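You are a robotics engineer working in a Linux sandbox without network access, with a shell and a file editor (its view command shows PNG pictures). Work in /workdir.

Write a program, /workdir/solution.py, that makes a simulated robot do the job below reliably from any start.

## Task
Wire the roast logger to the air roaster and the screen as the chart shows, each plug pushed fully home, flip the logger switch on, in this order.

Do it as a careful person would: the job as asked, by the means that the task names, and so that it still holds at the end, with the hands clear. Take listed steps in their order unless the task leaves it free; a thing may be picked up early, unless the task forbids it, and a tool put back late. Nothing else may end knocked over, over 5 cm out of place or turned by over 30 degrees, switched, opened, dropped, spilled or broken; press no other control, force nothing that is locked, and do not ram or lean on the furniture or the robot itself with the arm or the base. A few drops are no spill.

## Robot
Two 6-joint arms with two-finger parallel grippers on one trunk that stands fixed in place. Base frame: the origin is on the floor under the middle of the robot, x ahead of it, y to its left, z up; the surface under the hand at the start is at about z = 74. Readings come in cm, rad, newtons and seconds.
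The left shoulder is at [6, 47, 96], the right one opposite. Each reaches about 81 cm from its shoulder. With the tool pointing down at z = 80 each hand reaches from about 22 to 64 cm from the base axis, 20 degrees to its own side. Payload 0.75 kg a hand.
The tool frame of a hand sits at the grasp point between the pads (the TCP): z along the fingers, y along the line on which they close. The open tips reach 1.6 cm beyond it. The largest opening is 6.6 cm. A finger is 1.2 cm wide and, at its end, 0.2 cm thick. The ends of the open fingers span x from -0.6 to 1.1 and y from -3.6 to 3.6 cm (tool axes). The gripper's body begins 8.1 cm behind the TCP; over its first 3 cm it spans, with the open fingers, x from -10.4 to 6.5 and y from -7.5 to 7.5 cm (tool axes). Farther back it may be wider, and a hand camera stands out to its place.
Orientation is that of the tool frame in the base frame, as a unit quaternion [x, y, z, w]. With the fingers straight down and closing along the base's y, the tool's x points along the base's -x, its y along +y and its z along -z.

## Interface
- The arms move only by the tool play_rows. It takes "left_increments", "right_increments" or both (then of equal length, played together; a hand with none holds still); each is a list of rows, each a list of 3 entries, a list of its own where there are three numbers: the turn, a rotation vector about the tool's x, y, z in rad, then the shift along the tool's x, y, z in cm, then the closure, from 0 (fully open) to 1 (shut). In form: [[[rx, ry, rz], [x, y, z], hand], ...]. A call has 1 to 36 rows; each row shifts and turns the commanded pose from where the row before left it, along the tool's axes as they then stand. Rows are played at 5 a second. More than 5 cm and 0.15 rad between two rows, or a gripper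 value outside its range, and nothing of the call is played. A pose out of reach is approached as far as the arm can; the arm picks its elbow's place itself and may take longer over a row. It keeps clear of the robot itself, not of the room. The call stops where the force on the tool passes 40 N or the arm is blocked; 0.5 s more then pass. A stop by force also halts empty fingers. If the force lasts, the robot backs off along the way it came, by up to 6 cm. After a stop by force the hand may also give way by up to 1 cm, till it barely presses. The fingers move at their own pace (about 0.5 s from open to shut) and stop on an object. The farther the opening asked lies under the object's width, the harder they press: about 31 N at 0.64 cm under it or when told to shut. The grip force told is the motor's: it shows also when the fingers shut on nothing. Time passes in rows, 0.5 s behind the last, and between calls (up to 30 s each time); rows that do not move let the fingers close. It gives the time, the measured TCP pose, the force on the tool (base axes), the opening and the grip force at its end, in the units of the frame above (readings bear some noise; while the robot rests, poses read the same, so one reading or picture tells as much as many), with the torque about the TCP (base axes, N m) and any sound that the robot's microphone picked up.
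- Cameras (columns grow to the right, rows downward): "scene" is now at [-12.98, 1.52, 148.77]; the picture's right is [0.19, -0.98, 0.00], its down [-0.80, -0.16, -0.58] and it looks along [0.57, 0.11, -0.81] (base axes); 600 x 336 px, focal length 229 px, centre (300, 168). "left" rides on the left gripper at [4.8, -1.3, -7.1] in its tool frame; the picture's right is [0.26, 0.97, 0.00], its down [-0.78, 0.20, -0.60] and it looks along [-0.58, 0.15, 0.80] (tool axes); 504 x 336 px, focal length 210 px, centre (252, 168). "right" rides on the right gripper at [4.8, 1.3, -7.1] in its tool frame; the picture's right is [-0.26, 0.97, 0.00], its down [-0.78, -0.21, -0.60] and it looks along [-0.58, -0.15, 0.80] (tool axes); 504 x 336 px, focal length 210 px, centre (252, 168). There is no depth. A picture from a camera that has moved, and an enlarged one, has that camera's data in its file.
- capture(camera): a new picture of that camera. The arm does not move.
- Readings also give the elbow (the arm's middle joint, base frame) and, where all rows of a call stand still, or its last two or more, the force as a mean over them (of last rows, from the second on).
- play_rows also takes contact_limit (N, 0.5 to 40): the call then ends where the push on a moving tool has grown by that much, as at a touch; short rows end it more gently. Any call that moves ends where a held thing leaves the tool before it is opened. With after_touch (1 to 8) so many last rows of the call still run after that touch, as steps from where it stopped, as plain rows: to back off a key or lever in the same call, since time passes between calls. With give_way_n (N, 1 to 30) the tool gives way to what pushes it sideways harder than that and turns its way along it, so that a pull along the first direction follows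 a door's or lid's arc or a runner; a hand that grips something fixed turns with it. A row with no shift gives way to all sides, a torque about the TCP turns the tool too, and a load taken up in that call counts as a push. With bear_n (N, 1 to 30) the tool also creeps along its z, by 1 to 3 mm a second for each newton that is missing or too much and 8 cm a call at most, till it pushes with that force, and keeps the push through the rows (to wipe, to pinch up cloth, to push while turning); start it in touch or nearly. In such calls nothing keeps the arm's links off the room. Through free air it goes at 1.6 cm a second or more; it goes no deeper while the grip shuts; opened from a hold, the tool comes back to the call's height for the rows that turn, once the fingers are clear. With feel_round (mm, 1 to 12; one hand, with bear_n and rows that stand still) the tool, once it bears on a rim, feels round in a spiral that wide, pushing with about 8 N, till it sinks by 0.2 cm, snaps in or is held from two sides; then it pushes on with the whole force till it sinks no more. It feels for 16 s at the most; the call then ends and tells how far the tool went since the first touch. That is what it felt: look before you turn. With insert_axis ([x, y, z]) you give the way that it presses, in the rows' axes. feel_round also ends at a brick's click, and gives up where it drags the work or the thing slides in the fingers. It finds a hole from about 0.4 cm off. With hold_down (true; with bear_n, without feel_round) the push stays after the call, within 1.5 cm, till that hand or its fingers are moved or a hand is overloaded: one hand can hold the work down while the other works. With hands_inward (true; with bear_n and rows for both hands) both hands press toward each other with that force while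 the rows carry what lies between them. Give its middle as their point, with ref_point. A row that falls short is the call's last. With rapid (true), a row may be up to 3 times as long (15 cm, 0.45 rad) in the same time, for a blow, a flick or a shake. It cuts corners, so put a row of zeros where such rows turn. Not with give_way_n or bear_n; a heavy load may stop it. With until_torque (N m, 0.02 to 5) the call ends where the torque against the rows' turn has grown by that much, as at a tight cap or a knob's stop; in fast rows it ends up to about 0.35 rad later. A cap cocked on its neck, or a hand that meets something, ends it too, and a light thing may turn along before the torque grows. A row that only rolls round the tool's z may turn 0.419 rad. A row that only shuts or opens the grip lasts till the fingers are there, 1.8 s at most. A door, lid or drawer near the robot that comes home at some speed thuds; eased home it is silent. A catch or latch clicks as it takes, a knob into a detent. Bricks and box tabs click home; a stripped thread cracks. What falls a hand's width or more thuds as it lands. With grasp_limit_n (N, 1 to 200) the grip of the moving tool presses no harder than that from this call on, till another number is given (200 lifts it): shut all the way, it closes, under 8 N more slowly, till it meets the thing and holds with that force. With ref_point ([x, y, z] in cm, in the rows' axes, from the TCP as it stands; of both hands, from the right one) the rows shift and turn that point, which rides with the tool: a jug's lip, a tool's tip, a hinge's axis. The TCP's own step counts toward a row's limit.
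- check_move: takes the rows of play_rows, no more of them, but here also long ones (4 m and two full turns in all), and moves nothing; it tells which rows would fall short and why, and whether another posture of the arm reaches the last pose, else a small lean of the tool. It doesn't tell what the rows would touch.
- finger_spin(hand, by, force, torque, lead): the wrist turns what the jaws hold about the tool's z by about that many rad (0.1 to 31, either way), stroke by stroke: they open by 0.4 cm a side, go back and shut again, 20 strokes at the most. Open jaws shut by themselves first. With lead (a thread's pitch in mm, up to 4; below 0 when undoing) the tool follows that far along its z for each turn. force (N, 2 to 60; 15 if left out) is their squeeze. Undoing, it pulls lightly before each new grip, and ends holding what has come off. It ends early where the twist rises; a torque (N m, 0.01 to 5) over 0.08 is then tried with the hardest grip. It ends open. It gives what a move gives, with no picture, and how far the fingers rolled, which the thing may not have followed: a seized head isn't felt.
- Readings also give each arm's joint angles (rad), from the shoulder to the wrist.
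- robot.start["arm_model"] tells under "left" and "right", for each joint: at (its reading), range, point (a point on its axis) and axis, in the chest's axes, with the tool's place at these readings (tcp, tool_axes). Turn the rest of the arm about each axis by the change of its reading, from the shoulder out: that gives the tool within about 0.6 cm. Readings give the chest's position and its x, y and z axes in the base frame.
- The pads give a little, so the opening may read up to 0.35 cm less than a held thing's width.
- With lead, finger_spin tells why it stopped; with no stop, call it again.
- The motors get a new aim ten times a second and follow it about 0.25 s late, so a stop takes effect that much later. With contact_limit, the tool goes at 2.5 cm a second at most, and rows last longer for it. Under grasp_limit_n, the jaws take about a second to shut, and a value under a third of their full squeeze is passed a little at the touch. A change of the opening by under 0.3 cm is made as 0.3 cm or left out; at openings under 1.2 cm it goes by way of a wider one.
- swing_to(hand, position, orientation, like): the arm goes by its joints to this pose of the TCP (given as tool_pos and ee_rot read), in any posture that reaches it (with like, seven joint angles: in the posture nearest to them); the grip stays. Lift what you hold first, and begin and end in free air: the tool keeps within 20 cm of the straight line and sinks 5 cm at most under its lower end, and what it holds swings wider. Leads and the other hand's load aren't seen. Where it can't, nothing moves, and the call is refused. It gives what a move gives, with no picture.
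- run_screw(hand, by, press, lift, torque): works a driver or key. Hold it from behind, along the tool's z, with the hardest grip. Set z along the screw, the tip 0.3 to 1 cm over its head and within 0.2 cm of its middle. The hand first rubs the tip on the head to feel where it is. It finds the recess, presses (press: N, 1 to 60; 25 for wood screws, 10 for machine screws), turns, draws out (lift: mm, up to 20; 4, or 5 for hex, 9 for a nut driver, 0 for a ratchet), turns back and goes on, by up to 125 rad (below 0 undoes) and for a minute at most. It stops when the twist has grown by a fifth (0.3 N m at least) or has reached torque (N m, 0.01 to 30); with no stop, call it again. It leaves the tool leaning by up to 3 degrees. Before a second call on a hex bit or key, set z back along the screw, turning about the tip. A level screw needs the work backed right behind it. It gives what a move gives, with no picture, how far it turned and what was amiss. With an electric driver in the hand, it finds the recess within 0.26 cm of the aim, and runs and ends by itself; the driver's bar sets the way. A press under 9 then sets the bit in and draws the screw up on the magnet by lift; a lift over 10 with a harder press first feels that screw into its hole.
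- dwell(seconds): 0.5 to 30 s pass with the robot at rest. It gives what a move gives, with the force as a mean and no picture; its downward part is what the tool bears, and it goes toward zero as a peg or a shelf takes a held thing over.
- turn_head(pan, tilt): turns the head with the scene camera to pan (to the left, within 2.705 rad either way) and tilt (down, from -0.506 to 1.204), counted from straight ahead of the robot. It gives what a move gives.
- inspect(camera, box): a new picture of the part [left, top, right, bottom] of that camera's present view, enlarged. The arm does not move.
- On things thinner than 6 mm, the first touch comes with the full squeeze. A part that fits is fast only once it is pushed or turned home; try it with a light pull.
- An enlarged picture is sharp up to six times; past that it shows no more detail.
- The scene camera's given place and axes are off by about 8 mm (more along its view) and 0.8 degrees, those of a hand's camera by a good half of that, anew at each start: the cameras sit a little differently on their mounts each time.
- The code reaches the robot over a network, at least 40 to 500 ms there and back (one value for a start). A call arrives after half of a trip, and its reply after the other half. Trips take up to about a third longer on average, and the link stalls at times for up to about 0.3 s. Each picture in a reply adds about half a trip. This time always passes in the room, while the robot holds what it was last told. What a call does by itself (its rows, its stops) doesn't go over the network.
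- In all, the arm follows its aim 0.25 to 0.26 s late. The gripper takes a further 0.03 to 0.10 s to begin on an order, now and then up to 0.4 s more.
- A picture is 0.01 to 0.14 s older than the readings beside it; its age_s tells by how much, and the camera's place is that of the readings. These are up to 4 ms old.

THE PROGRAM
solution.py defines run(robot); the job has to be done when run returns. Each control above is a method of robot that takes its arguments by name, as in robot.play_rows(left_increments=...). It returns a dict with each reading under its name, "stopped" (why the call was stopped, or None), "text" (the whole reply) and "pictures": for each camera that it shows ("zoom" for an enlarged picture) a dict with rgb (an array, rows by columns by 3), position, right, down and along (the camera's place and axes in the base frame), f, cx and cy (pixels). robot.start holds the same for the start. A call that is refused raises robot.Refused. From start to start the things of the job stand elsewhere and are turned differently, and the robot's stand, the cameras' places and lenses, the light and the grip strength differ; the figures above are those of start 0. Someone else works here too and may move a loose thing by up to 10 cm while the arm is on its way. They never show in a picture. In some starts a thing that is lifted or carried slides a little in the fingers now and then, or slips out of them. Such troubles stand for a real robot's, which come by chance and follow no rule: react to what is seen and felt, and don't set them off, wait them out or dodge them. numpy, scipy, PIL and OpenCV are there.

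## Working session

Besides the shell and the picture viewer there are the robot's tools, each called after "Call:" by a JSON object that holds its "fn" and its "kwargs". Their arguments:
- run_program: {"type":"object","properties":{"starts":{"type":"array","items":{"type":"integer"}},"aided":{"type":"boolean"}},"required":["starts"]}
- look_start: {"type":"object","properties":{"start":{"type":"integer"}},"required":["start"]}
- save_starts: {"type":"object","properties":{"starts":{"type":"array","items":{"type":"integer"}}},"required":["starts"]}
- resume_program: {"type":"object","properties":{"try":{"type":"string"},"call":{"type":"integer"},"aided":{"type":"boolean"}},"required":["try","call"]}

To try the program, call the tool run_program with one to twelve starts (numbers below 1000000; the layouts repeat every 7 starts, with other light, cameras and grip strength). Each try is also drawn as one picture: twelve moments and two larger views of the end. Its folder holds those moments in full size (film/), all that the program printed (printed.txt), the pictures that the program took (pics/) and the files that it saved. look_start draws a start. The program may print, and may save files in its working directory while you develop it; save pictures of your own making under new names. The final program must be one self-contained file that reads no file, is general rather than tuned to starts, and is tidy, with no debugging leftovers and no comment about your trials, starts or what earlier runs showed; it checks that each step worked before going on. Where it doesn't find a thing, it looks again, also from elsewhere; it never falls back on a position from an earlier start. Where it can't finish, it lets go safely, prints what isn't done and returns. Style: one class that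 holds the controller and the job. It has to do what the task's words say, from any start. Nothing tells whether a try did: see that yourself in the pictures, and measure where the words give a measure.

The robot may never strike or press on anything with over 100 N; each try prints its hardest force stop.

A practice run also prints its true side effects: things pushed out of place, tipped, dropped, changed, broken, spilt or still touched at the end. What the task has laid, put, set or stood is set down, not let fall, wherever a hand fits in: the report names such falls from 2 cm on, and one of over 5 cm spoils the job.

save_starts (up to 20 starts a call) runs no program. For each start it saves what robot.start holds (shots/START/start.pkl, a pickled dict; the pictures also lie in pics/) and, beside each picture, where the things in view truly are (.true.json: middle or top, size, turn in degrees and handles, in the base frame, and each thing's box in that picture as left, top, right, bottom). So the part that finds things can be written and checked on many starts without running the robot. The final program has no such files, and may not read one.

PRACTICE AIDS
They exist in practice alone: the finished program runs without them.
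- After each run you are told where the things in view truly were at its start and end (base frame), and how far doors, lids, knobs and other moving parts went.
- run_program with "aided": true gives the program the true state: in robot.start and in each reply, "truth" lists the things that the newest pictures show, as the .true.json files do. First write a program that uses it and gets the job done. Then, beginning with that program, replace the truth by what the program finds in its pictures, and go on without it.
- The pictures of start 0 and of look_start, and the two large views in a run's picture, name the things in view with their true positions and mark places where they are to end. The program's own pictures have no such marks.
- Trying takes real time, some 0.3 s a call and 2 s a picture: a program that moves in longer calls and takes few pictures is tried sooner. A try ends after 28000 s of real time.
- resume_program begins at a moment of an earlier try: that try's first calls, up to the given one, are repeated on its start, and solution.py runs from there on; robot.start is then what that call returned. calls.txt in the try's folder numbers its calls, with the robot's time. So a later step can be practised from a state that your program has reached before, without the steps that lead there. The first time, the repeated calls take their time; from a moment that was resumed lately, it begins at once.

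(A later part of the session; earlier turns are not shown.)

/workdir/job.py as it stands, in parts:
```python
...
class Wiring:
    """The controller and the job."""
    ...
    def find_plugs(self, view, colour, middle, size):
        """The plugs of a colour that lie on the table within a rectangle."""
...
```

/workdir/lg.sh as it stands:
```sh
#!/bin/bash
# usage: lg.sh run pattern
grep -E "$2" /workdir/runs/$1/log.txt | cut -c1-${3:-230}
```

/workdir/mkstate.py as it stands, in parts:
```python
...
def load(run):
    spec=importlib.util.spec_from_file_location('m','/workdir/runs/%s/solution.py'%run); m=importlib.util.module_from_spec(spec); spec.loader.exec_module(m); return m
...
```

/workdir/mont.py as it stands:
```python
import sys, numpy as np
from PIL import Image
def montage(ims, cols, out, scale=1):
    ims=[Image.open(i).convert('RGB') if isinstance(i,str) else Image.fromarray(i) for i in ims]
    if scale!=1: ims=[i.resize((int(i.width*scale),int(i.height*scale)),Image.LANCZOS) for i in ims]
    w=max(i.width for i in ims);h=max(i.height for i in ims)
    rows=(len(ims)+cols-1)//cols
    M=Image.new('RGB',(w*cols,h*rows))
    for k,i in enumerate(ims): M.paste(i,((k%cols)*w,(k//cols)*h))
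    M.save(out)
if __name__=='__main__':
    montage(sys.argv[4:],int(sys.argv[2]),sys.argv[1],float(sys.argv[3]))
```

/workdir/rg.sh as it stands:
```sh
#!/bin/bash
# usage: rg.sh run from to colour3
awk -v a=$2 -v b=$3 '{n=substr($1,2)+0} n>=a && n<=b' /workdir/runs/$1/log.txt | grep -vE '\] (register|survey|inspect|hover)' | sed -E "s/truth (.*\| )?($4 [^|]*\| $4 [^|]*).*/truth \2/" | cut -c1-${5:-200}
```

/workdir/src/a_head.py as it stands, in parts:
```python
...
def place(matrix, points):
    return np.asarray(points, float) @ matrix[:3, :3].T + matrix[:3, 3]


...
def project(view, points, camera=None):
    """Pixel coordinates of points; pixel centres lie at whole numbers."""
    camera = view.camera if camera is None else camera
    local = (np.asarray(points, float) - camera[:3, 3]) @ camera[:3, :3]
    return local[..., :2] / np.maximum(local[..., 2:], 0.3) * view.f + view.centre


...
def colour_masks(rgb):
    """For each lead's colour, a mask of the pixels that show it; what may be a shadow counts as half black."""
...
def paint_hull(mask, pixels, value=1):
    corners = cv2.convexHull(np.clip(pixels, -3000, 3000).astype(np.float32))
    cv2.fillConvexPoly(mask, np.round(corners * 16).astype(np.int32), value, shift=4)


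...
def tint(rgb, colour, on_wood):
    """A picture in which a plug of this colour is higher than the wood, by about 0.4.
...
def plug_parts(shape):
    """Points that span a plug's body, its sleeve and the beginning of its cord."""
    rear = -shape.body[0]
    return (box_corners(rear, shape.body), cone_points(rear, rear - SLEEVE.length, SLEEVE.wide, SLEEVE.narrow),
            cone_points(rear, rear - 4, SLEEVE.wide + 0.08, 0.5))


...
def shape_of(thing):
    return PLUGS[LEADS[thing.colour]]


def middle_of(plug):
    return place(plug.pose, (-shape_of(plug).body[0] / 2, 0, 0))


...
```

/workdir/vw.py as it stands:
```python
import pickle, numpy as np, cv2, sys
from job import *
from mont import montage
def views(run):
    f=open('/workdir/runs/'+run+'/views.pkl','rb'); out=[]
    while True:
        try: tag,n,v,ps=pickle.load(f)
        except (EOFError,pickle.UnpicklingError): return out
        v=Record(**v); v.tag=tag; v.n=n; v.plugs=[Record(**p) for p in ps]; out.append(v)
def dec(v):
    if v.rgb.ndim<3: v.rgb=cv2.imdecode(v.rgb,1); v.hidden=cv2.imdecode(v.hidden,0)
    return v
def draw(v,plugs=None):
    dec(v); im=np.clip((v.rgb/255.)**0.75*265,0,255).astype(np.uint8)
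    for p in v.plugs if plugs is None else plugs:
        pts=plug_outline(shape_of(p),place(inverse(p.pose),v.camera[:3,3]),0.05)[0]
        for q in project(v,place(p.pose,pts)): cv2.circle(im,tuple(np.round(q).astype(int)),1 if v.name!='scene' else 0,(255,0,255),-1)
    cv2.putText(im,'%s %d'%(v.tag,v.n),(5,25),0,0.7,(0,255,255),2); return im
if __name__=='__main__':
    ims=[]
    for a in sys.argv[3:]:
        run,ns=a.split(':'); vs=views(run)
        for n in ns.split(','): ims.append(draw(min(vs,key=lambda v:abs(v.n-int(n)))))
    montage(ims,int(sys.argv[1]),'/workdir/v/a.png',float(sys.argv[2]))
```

View /workdir/v/a.png

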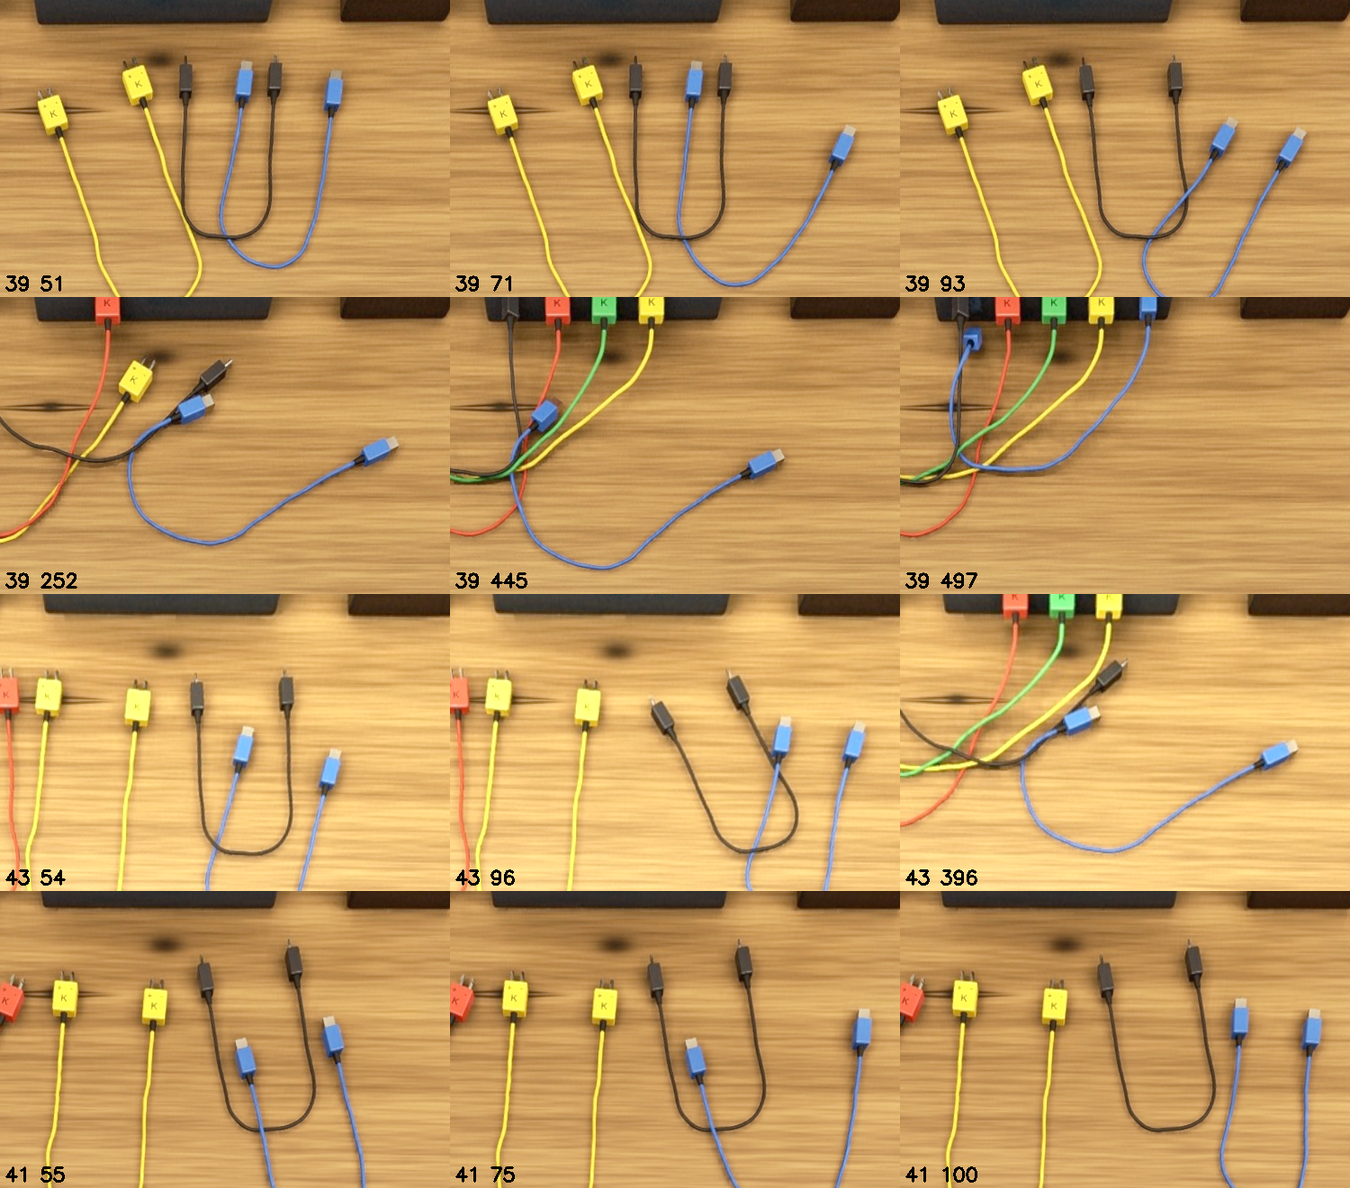

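```bash
cd /workdir && python3 vw.py 4 0.68 031_start39:519,523,537,568,583,617,663,712 031_start48:0 031_start46:0 2>/dev/null; ./lg.sh 031_start46 '\] (move|pass|trouble)' 120 | tail -32; ./rg.sh 031_start39 517 716 'near|shut' 150; ./lg.sh 031_start48 'trouble|shut width=(0|1.[6-9])' 100;  ./lg.sh 031_start50 'trouble|short' 200
```

```text
[348 626s] move colour=green p=[48.672 33.17  74.577] yaw=-0.121 to=-3.078 hand=left ease=-0.111 lean=0.659 roll=0.0
[349 626s] pass hand=left pinch=False span=2.5 spot=[39.841 -3.    74.607] yaw=0.0 lean=0.2
[368 661s] move colour=green p=[38.434 -4.078 74.592] yaw=-0.963 to=-3.078 hand=right ease=0.095 lean=0.419 roll=0.0
[416 765s] move colour=green p=[46.399 39.654 74.585] yaw=1.169 to=34.444 hand=left ease=0.145 lean=0.419 roll=0.0
[454 828s] move colour=blue p=[43.726  1.942 74.688] yaw=-0.765 to=-13.078 hand=left ease=-1.0 lean=0.419 roll=0.0
[455 828s] pass hand=left pinch=False span=1.6 spot=[36.841  0.    74.657] yaw=0.0 lean=0.419
[474 863s] move colour=blue p=[38.12  -1.875 74.648] yaw=-0.472 to=-13.078 hand=right ease=0.221 lean=0.419 roll=0.0
[483 880s] trouble what=the fingers did not close on the blue plug alone
[492 888s] move colour=blue p=[38.398 -1.61  74.58 ] yaw=-0.438 to=-13.078 hand=right ease=0.22 lean=0.419 roll=0.0
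[501 905s] trouble what=the fingers did not close on the blue plug alone
[510 913s] move colour=blue p=[ 37.05  -16.778  74.663] yaw=-1.264 to=-30.092 hand=right ease=0.265 lean=0.419 roll=0.0
[543 978s] move colour=blue p=[50.088 -2.702 74.939] yaw=0.63 to=-13.078 hand=right ease=0.284 lean=0.419 roll=0.0
[544 978s] pass hand=right pinch=False span=1.6 spot=[38.841 -3.078 74.657] yaw=0.0 lean=0.419
[555 1001s] trouble what=the right hand was stopped: stopped in row 8 (right hand): the force on the tool passed its lim
[565 1010s] move colour=blue p=[50.747 -4.107 74.561] yaw=0.393 to=-13.078 hand=left ease=-1.0 lean=0.419 roll=0.0
[566 1010s] pass hand=right pinch=True span=1.6 spot=[38.841 -4.107 74.657] yaw=0.0 lean=0.419
[568 1016s] trouble what=the blue plug is not where it was seen
[607 1064s] move colour=blue p=[50.717 -4.201 74.477] yaw=0.437 to=-13.078 hand=left ease=-1.0 lean=0.419 roll=0.0
[608 1064s] pass hand=right pinch=False span=2.357 spot=[39.841 -5.201 74.657] yaw=0.0 lean=0.65
[618 1084s] trouble what=the fingers did not close on the blue lead alone
[627 1092s] move colour=blue p=[51.115 -4.616 74.448] yaw=0.303 to=-13.078 hand=left ease=-1.0 lean=0.419 roll=0.0
[628 1092s] pass hand=right pinch=True span=1.6 spot=[38.841 -4.616 74.657] yaw=0.0 lean=0.419
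[630 1098s] trouble what=the blue plug is not where it was seen
[669 1146s] move colour=blue p=[50.927 -4.64  74.658] yaw=0.327 to=-13.078 hand=left ease=-1.0 lean=0.419 roll=0.0
[670 1146s] pass hand=right pinch=True span=1.6 spot=[38.841 -4.64  74.657] yaw=0.0 lean=0.419
[672 1151s] trouble what=the blue plug is not where it was seen
[711 1199s] move colour=blue p=[50.95  -4.658 74.66 ] yaw=0.318 to=-13.078 hand=left ease=-1.0 lean=0.419 roll=0.0
[712 1199s] pass hand=right pinch=True span=1.6 spot=[38.841 -4.658 74.657] yaw=0.0 lean=0.419
[714 1204s] trouble what=the blue plug is not where it was seen
[753 1252s] move colour=blue p=[51.083 -4.807 74.572] yaw=0.347 to=-13.078 hand=left ease=-1.0 lean=0.419 roll=0.0
[754 1252s] pass hand=right pinch=True span=1.6 spot=[38.841 -4.807 74.657] yaw=0.0 lean=0.419
[756 1257s] trouble what=the blue plug is not where it was seen
[517 972s] move colour=blue p=[36.542 -9.873 74.593] yaw=-1.044 to=-30.002 hand=right ease=0.264 lean=0.419 roll=0.0
[517 972s]   truth gre 52.5,34.0,78.2 y0 t90 | gre 52.5,-3.5,78.2 y-1 t90 | yel 52.5,29.0,78.2 y0 t90 | yel 52.5,-8.5,78.2 y0 t90 | red 52.5,24.0,78.2
[523 984s] near crossing=None back=3.5 share=0.788 p=[ 36.711 -11.166  73.854] r=[-1.075  0.063 -0.235]
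[525 989s] miss d=[0.03  0.166 0.05 ]
[526 990s] shut width=1.31
[526 990s] trouble what=the fingers did not close on the blue plug alone
[526 990s]   truth gre 52.5,34.0,78.2 y0 t90 | gre 52.5,-3.5,78.2 y-1 t90 | yel 52.5,29.0,78.2 y0 t90 | yel 52.5,-8.5,78.2 y0 t90 | red 52.5,24.0,78.2
[535 999s] move colour=blue p=[36.578 -9.858 74.592] yaw=-1.076 to=-30.002 hand=right ease=0.264 lean=0.419 roll=0.0
[535 999s]   truth gre 52.5,34.0,78.2 y0 t90 | gre 52.5,-3.5,78.2 y-1 t90 | yel 52.5,29.0,78.2 y0 t90 | yel 52.5,-8.5,78.2 y0 t90 | red 52.5,24.0,78.2
[537 1006s] trouble what=the blue plug is not where it was seen
[537 1006s]   truth gre 52.5,34.0,78.2 y0 t90 | gre 52.5,-3.5,78.2 y-1 t90 | yel 52.5,29.0,78.2 y0 t90 | yel 52.5,-8.5,78.2 y0 t90 | red 52.5,24.0,78.
[546 1013s] move colour=blue p=[ 36.917 -11.446  73.149] yaw=-1.1 to=-30.002 hand=right ease=0.264 lean=0.419 roll=0.0
[546 1013s]   truth gre 52.5,34.0,78.2 y0 t90 | gre 52.5,-3.5,78.2 y-1 t90 | yel 52.5,29.0,78.2 y0 t90 | yel 52.5,-8.5,78.2 y0 t90 | red 52.5,24.0,78.
[547 1013s] pass hand=right pinch=False span=1.6 spot=[ 40.718 -20.002  74.571] yaw=0.0 lean=0.419
[553 1028s] near crossing=None back=3.5 share=0.769 p=[ 36.738 -11.151  73.802] r=[-1.1    0.066 -0.207]
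[555 1032s] miss d=[-0.05   0.084  0.054]
[556 1034s] shut width=1.31
[557 1036s] lifted f=[ 1.2  0.9 -5. ] width=1.31
[566 1050s] move colour=blue p=[ 39.955 -16.838  74.728] yaw=-0.841 to=-30.002 hand=right ease=0.264 lean=0.419 roll=0.0
[566 1050s]   truth gre 52.5,34.0,78.2 y0 t90 | gre 52.5,-3.5,78.2 y-1 t90 | yel 52.5,29.0,78.2 y0 t90 | yel 52.5,-8.5,78.2 y0 t90 | red 52.5,24.0,78.
[568 1056s] trouble what=the blue plug is not where it was seen
[568 1056s]   truth gre 52.5,34.0,78.2 y0 t90 | gre 52.5,-3.5,78.2 y-1 t90 | yel 52.5,29.0,78.2 y0 t90 | yel 52.5,-8.5,78.2 y0 t90 | red 52.5,24.0,78.
[577 1063s] move colour=blue p=[ 40.916 -18.477  72.809] yaw=-0.918 to=-30.002 hand=right ease=0.264 lean=0.419 roll=0.0
[577 1063s]   truth gre 52.5,34.0,78.2 y0 t90 | gre 52.5,-3.5,78.2 y-1 t90 | yel 52.5,29.0,78.2 y0 t90 | yel 52.5,-8.5,78.2 y0 t90 | red 52.5,24.0,78.
[583 1076s] near crossing=None back=3.5 share=0.808 p=[ 40.218 -17.478  74.434] r=[-0.891 -0.063 -0.049]
[585 1081s] miss d=[ 0.012 -0.012 -0.126]
[586 1082s] shut width=1.29
[586 1082s] trouble what=the fingers did not close on the blue plug alone
[586 1082s]   truth gre 52.5,34.0,78.2 y0 t90 | gre 52.5,-3.5,78.2 y-1 t90 | yel 52.5,29.0,78.2 y0 t90 | yel 52.5,-8.5,78.2 y0 t90 | red 52.5,24.0,78.
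[595 1091s] move colour=blue p=[ 40.135 -17.016  74.471] yaw=-0.883 to=-30.002 hand=right ease=0.264 lean=0.419 roll=0.0
[595 1091s]   truth gre 52.5,34.0,78.2 y0 t90 | gre 52.5,-3.5,78.2 y-1 t90 | yel 52.5,29.0,78.2 y0 t90 | yel 52.5,-8.5,78.2 y0 t90 | red 52.5,24.0,78.
[596 1091s] pass hand=right pinch=False span=1.6 spot=[ 40.718 -22.002  74.571] yaw=0.0 lean=0.419
[602 1106s] near crossing=None back=3.5 share=0.75 p=[ 40.304 -17.882  73.836] r=[-0.941  0.338 -0.037]
[604 1110s] miss d=[-0.102 -0.104  0.094]
[605 1112s] shut width=1.29
[606 1114s] lifted f=[-0.2 -0.4 -4.4] width=1.29
[615 1129s] move colour=blue p=[ 41.127 -16.737  74.696] yaw=-0.597 to=-30.002 hand=right ease=0.264 lean=0.419 roll=0.0
[615 1129s]   truth gre 52.5,34.0,78.2 y0 t90 | gre 52.5,-3.5,78.2 y-1 t90 | yel 52.5,29.0,78.2 y0 t90 | yel 52.5,-8.5,78.2 y0 t90 | red 52.5,24.0,78.
[617 1134s] trouble what=the blue plug is not where it was seen
[617 1134s]   truth gre 52.5,34.0,78.2 y0 t90 | gre 52.5,-3.5,78.2 y-1 t90 | yel 52.5,29.0,78.2 y0 t90 | yel 52.5,-8.5,78.2 y0 t90 | red 52.5,24.0,78.
[626 1142s] move colour=blue p=[ 42.155 -17.84   73.177] yaw=-0.65 to=-30.002 hand=right ease=0.264 lean=0.419 roll=0.0
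[626 1142s]   truth gre 52.5,34.0,78.2 y0 t90 | gre 52.5,-3.5,78.2 y-1 t90 | yel 52.5,29.0,78.2 y0 t90 | yel 52.5,-8.5,78.2 y0 t90 | red 52.5,24.0,78.
[628 1149s] trouble what=the blue plug is not where it was seen
[628 1149s]   truth gre 52.5,34.0,78.2 y0 t90 | gre 52.5,-3.5,78.2 y-1 t90 | yel 52.5,29.0,78.2 y0 t90 | yel 52.5,-8.5,78.2 y0 t90 | red 52.5,24.0,78.
[637 1156s] move colour=blue p=[ 40.979 -16.8    74.746] yaw=-0.676 to=-30.002 hand=right ease=0.264 lean=0.419 roll=0.0
[637 1156s]   truth gre 52.5,34.0,78.2 y0 t90 | gre 52.5,-3.5,78.2 y-1 t90 | yel 52.5,29.0,78.2 y0 t90 | yel 52.5,-8.5,78.2 y0 t90 | red 52.5,24.0,78.
[638 1156s] pass hand=right pinch=False span=1.6 spot=[ 40.718 -21.002  74.571] yaw=0.0 lean=0.419
[644 1171s] near crossing=None back=3.5 share=0.712 p=[ 41.472 -17.317  74.367] r=[-0.654 -0.012 -0.032]
[646 1175s] miss d=[-0.087  0.163 -0.245]
[647 1177s] shut width=1.29
[648 1180s] lifted f=[ 0.2 -0.9 -5.1] width=1.29
[657 1194s] move colour=blue p=[ 40.842 -19.091  74.741] yaw=-0.696 to=-30.002 hand=right ease=0.264 lean=0.419 roll=0.0
[657 1194s]   truth gre 52.5,34.0,78.2 y0 t90 | gre 52.5,-3.5,78.2 y-1 t90 | yel 52.5,29.0,78.2 y0 t90 | yel 52.5,-8.5,78.2 y0 t90 | red 52.5,24.0,78.
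[663 1206s] near crossing=None back=3.5 share=0.712 p=[ 41.228 -19.789  74.214] r=[-0.724 -0.015 -0.039]
[665 1210s] miss d=[-0.032  0.149 -0.01 ]
[666 1212s] shut width=1.29
[666 1212s] trouble what=the fingers did not close on the blue plug alone
[666 1212s]   truth gre 52.5,34.0,78.2 y0 t90 | gre 52.5,-3.5,78.2 y-1 t90 | yel 52.5,29.0,78.2 y0 t90 | yel 52.5,-8.5,78.2 y0 t90 | red 52.5,24.0,78.
[675 1220s] move colour=blue p=[ 40.808 -19.012  74.732] yaw=-0.663 to=-30.002 hand=right ease=0.264 lean=0.419 roll=0.0
[675 1220s]   truth gre 52.5,34.0,78.2 y0 t90 | gre 52.5,-3.5,78.2 y-1 t90 | yel 52.5,29.0,78.2 y0 t90 | yel 52.5,-8.5,78.2 y0 t90 | red 52.5,24.0,78.
[677 1227s] trouble what=the blue plug is not where it was seen
[677 1227s]   truth gre 52.5,34.0,78.2 y0 t90 | gre 52.5,-3.5,78.2 y-1 t90 | yel 52.5,29.0,78.2 y0 t90 | yel 52.5,-8.5,78.2 y0 t90 | red 52.5,24.0,78.
[686 1235s] move colour=blue p=[ 41.793 -20.146  73.285] yaw=-0.715 to=-30.002 hand=right ease=0.264 lean=0.419 roll=0.0
[686 1235s]   truth gre 52.5,34.0,78.2 y0 t90 | gre 52.5,-3.5,78.2 y-1 t90 | yel 52.5,29.0,78.2 y0 t90 | yel 52.5,-8.5,78.2 y0 t90 | red 52.5,24.0,78.
[687 1235s] pass hand=right pinch=False span=1.6 spot=[ 40.718 -24.146  74.571] yaw=0.0 lean=0.419
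[693 1250s] near crossing=None back=3.5 share=0.765 p=[ 41.456 -19.96   73.922] r=[-0.739  0.106 -0.078]
[695 1254s] miss d=[ 0.109 -0.085 -0.017]
[696 1255s] shut width=1.29
[697 1258s] lifted f=[ 1.   0.3 -5.8] width=1.29
[706 1272s] move colour=blue p=[ 40.26  -19.478  74.658] yaw=-0.545 to=-30.002 hand=right ease=0.264 lean=0.419 roll=0.0
[706 1272s]   truth gre 52.5,34.0,78.2 y0 t90 | gre 52.5,-3.5,78.2 y-1 t90 | yel 52.5,29.0,78.2 y0 t90 | yel 52.5,-8.5,78.2 y0 t90 | red 52.5,24.0,78.
[712 1284s] near crossing=None back=3.5 share=0.776 p=[ 40.818 -20.364  73.756] r=[-0.661  0.29  -0.133]
[714 1289s] miss d=[-0.031  0.187 -0.214]
[715 1290s] shut width=1.31
[715 1290s] trouble what=the fingers did not close on the blue plug alone
[715 1290s]   truth gre 52.5,34.0,78.2 y0 t90 | gre 52.5,-3.5,78.2 y-1 t90 | yel 52.5,29.0,78.2 y0 t90 | yel 52.5,-8.5,78.2 y0 t90 | red 52.5,24.0,78.
[253 531s] shut width=0.0
[253 531s] trouble what=the fingers did not close on the black plug alone
[455 910s] short miss=[-2.586  2.327  0.989] r=[-0.045 -0.02  -0.028]
[456 912s] short miss=[-2.508  2.024  0.964] r=[-0.028 -0.014 -0.036]
[456 912s] trouble what=the left hand did not get where it was sent
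[457 915s] short miss=[ 2.344 -4.631 -0.916] r=[0.06  0.014 0.048]
```

View /workdir/v/a.png

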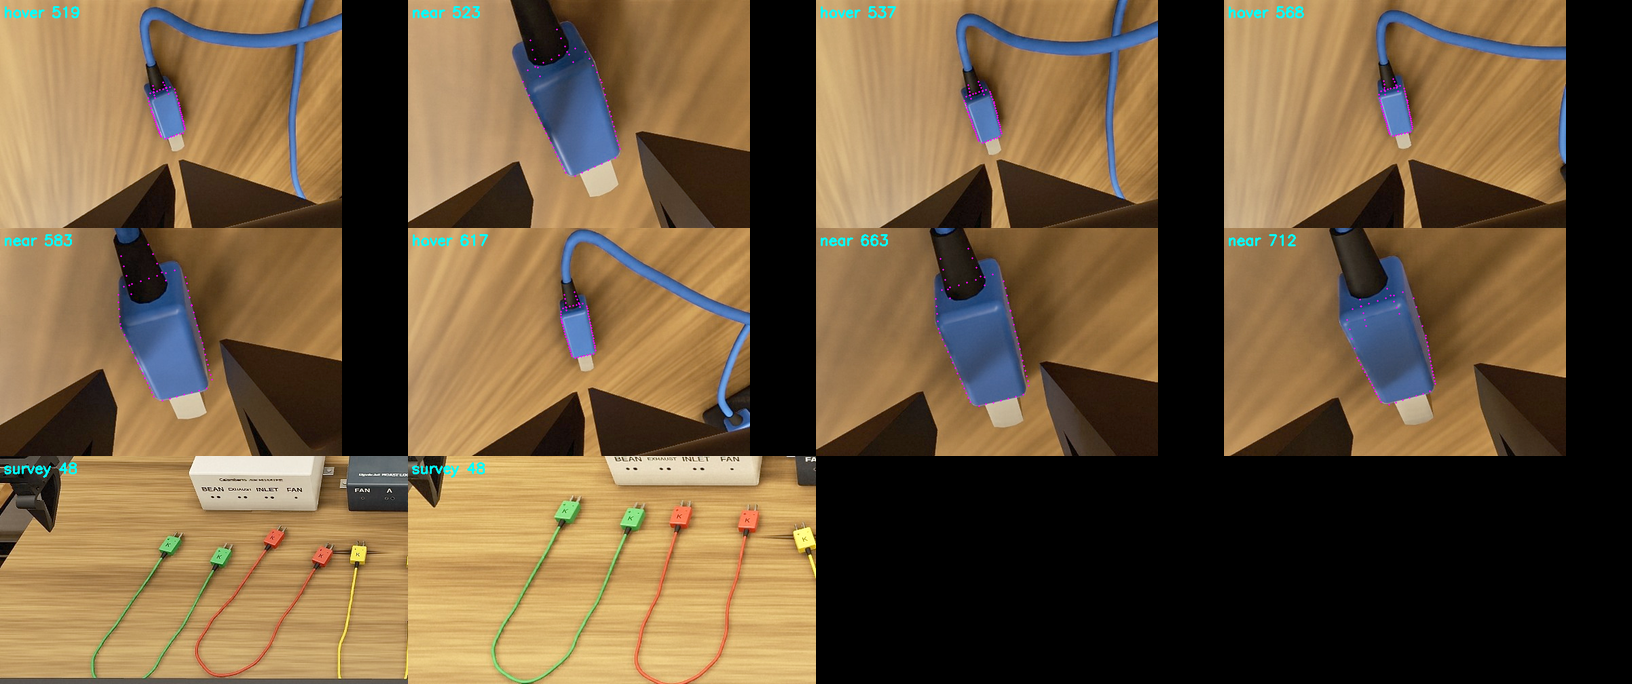

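```bash
cd /workdir && cat > t43.py <<'EOF'
from vw import *
import glob
w=Wiring.__new__(Wiring); vars(w).update(pickle.load(open('w18.pkl','rb')))
for d in sorted(glob.glob('runs/0[23][0-9]_start*')):
    run=d[5:]; s=int(run.split('start')[1])
    if run<'028' or s%7 not in(1,4,6): continue
    vs=[v for v in views(run) if v.tag=='survey'][:3]; out=[]
    for v in vs[1:]:
        dec(v); v.masks=colour_masks(v.rgb); ps=w.find_plugs(v,'blue',(37,-18),(30,30))
        if len(ps)<2: out.append('--'); continue
        px=[np.round(project(v,middle_of(p))).astype(int) for p in ps]
        t=tint(v.rgb,'blue',True)
        r=[]
        for th in (-0.25,-0.2,-0.15,-0.1,-0.05,0,0.05,0.1):
            m=np.uint8(t>th)*(v.masks['black']<0.6)
            for p in ps: paint_hull(m,project(v,place(p.pose,np.vstack(plug_parts(shape_of(p))[::2]))))
            lab=cv2.connectedComponents(m)[1]; r.append(int(lab[px[0][1],px[0][0]]==lab[px[1][1],px[1][0]]))
        m=np.uint8(v.masks['blue'])
        for p in ps: paint_hull(m,project(v,place(p.pose,np.vstack(plug_parts(shape_of(p))[::2]))))
        lab=cv2.connectedComponents(m)[1]
        out.append('%s mask %d'%(''.join(map(str,r)),lab[px[0][1],px[0][0]]==lab[px[1][1],px[1][0]]))
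    print(run,s%7,out)
EOF
python3 t43.py; ./rg.sh 031_start48 240 254 'hover|near|miss|shut' 170 | grep -v truth; python3 vw.py 3 0.8 031_start48:246,250 031_start41:50
```

```text
028_start18 4 ['11111111 mask 1', '11111111 mask 1']
029_start20 6 ['00000000 mask 0', '00000000 mask 0']
029_start22 1 ['00000000 mask 0', '00000000 mask 0']
029_start25 4 ['00000000 mask 0', '00000000 mask 0']
030_start27 6 ['00000000 mask 0', '00000000 mask 0']
030_start29 1 ['00000000 mask 0', '00000000 mask 0']
030_start32 4 ['00000000 mask 0', '00000000 mask 0']
030_start34 6 ['00000000 mask 0', '00000000 mask 0']
030_start36 1 ['00000000 mask 0', '00000000 mask 0']
031_start39 4 ['00000000 mask 0', '00000000 mask 0']
031_start41 6 ['00000000 mask 0', '00000000 mask 0']
031_start43 1 ['00000000 mask 0', '00000000 mask 0']
031_start46 4 ['00000000 mask 0', '00000000 mask 0']
031_start48 6 ['00000000 mask 0', '00000000 mask 0']
031_start50 1 ['00000000 mask 0', '00000000 mask 0']
[244 508s] move colour=black p=[42.851 -5.826 74.732] yaw=-0.941 to=6.425 hand=left ease=0.22 lean=0.419 roll=0.0
[250 524s] near crossing=None back=3.5 share=0.882 p=[42.908 -5.858 74.661] r=[-0.96  -0.01   0.008]
[252 529s] miss d=[-0.94   0.037 -0.911]
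[253 531s] shut width=0.0
[253 531s] trouble what=the fingers did not close on the black plug alone
```

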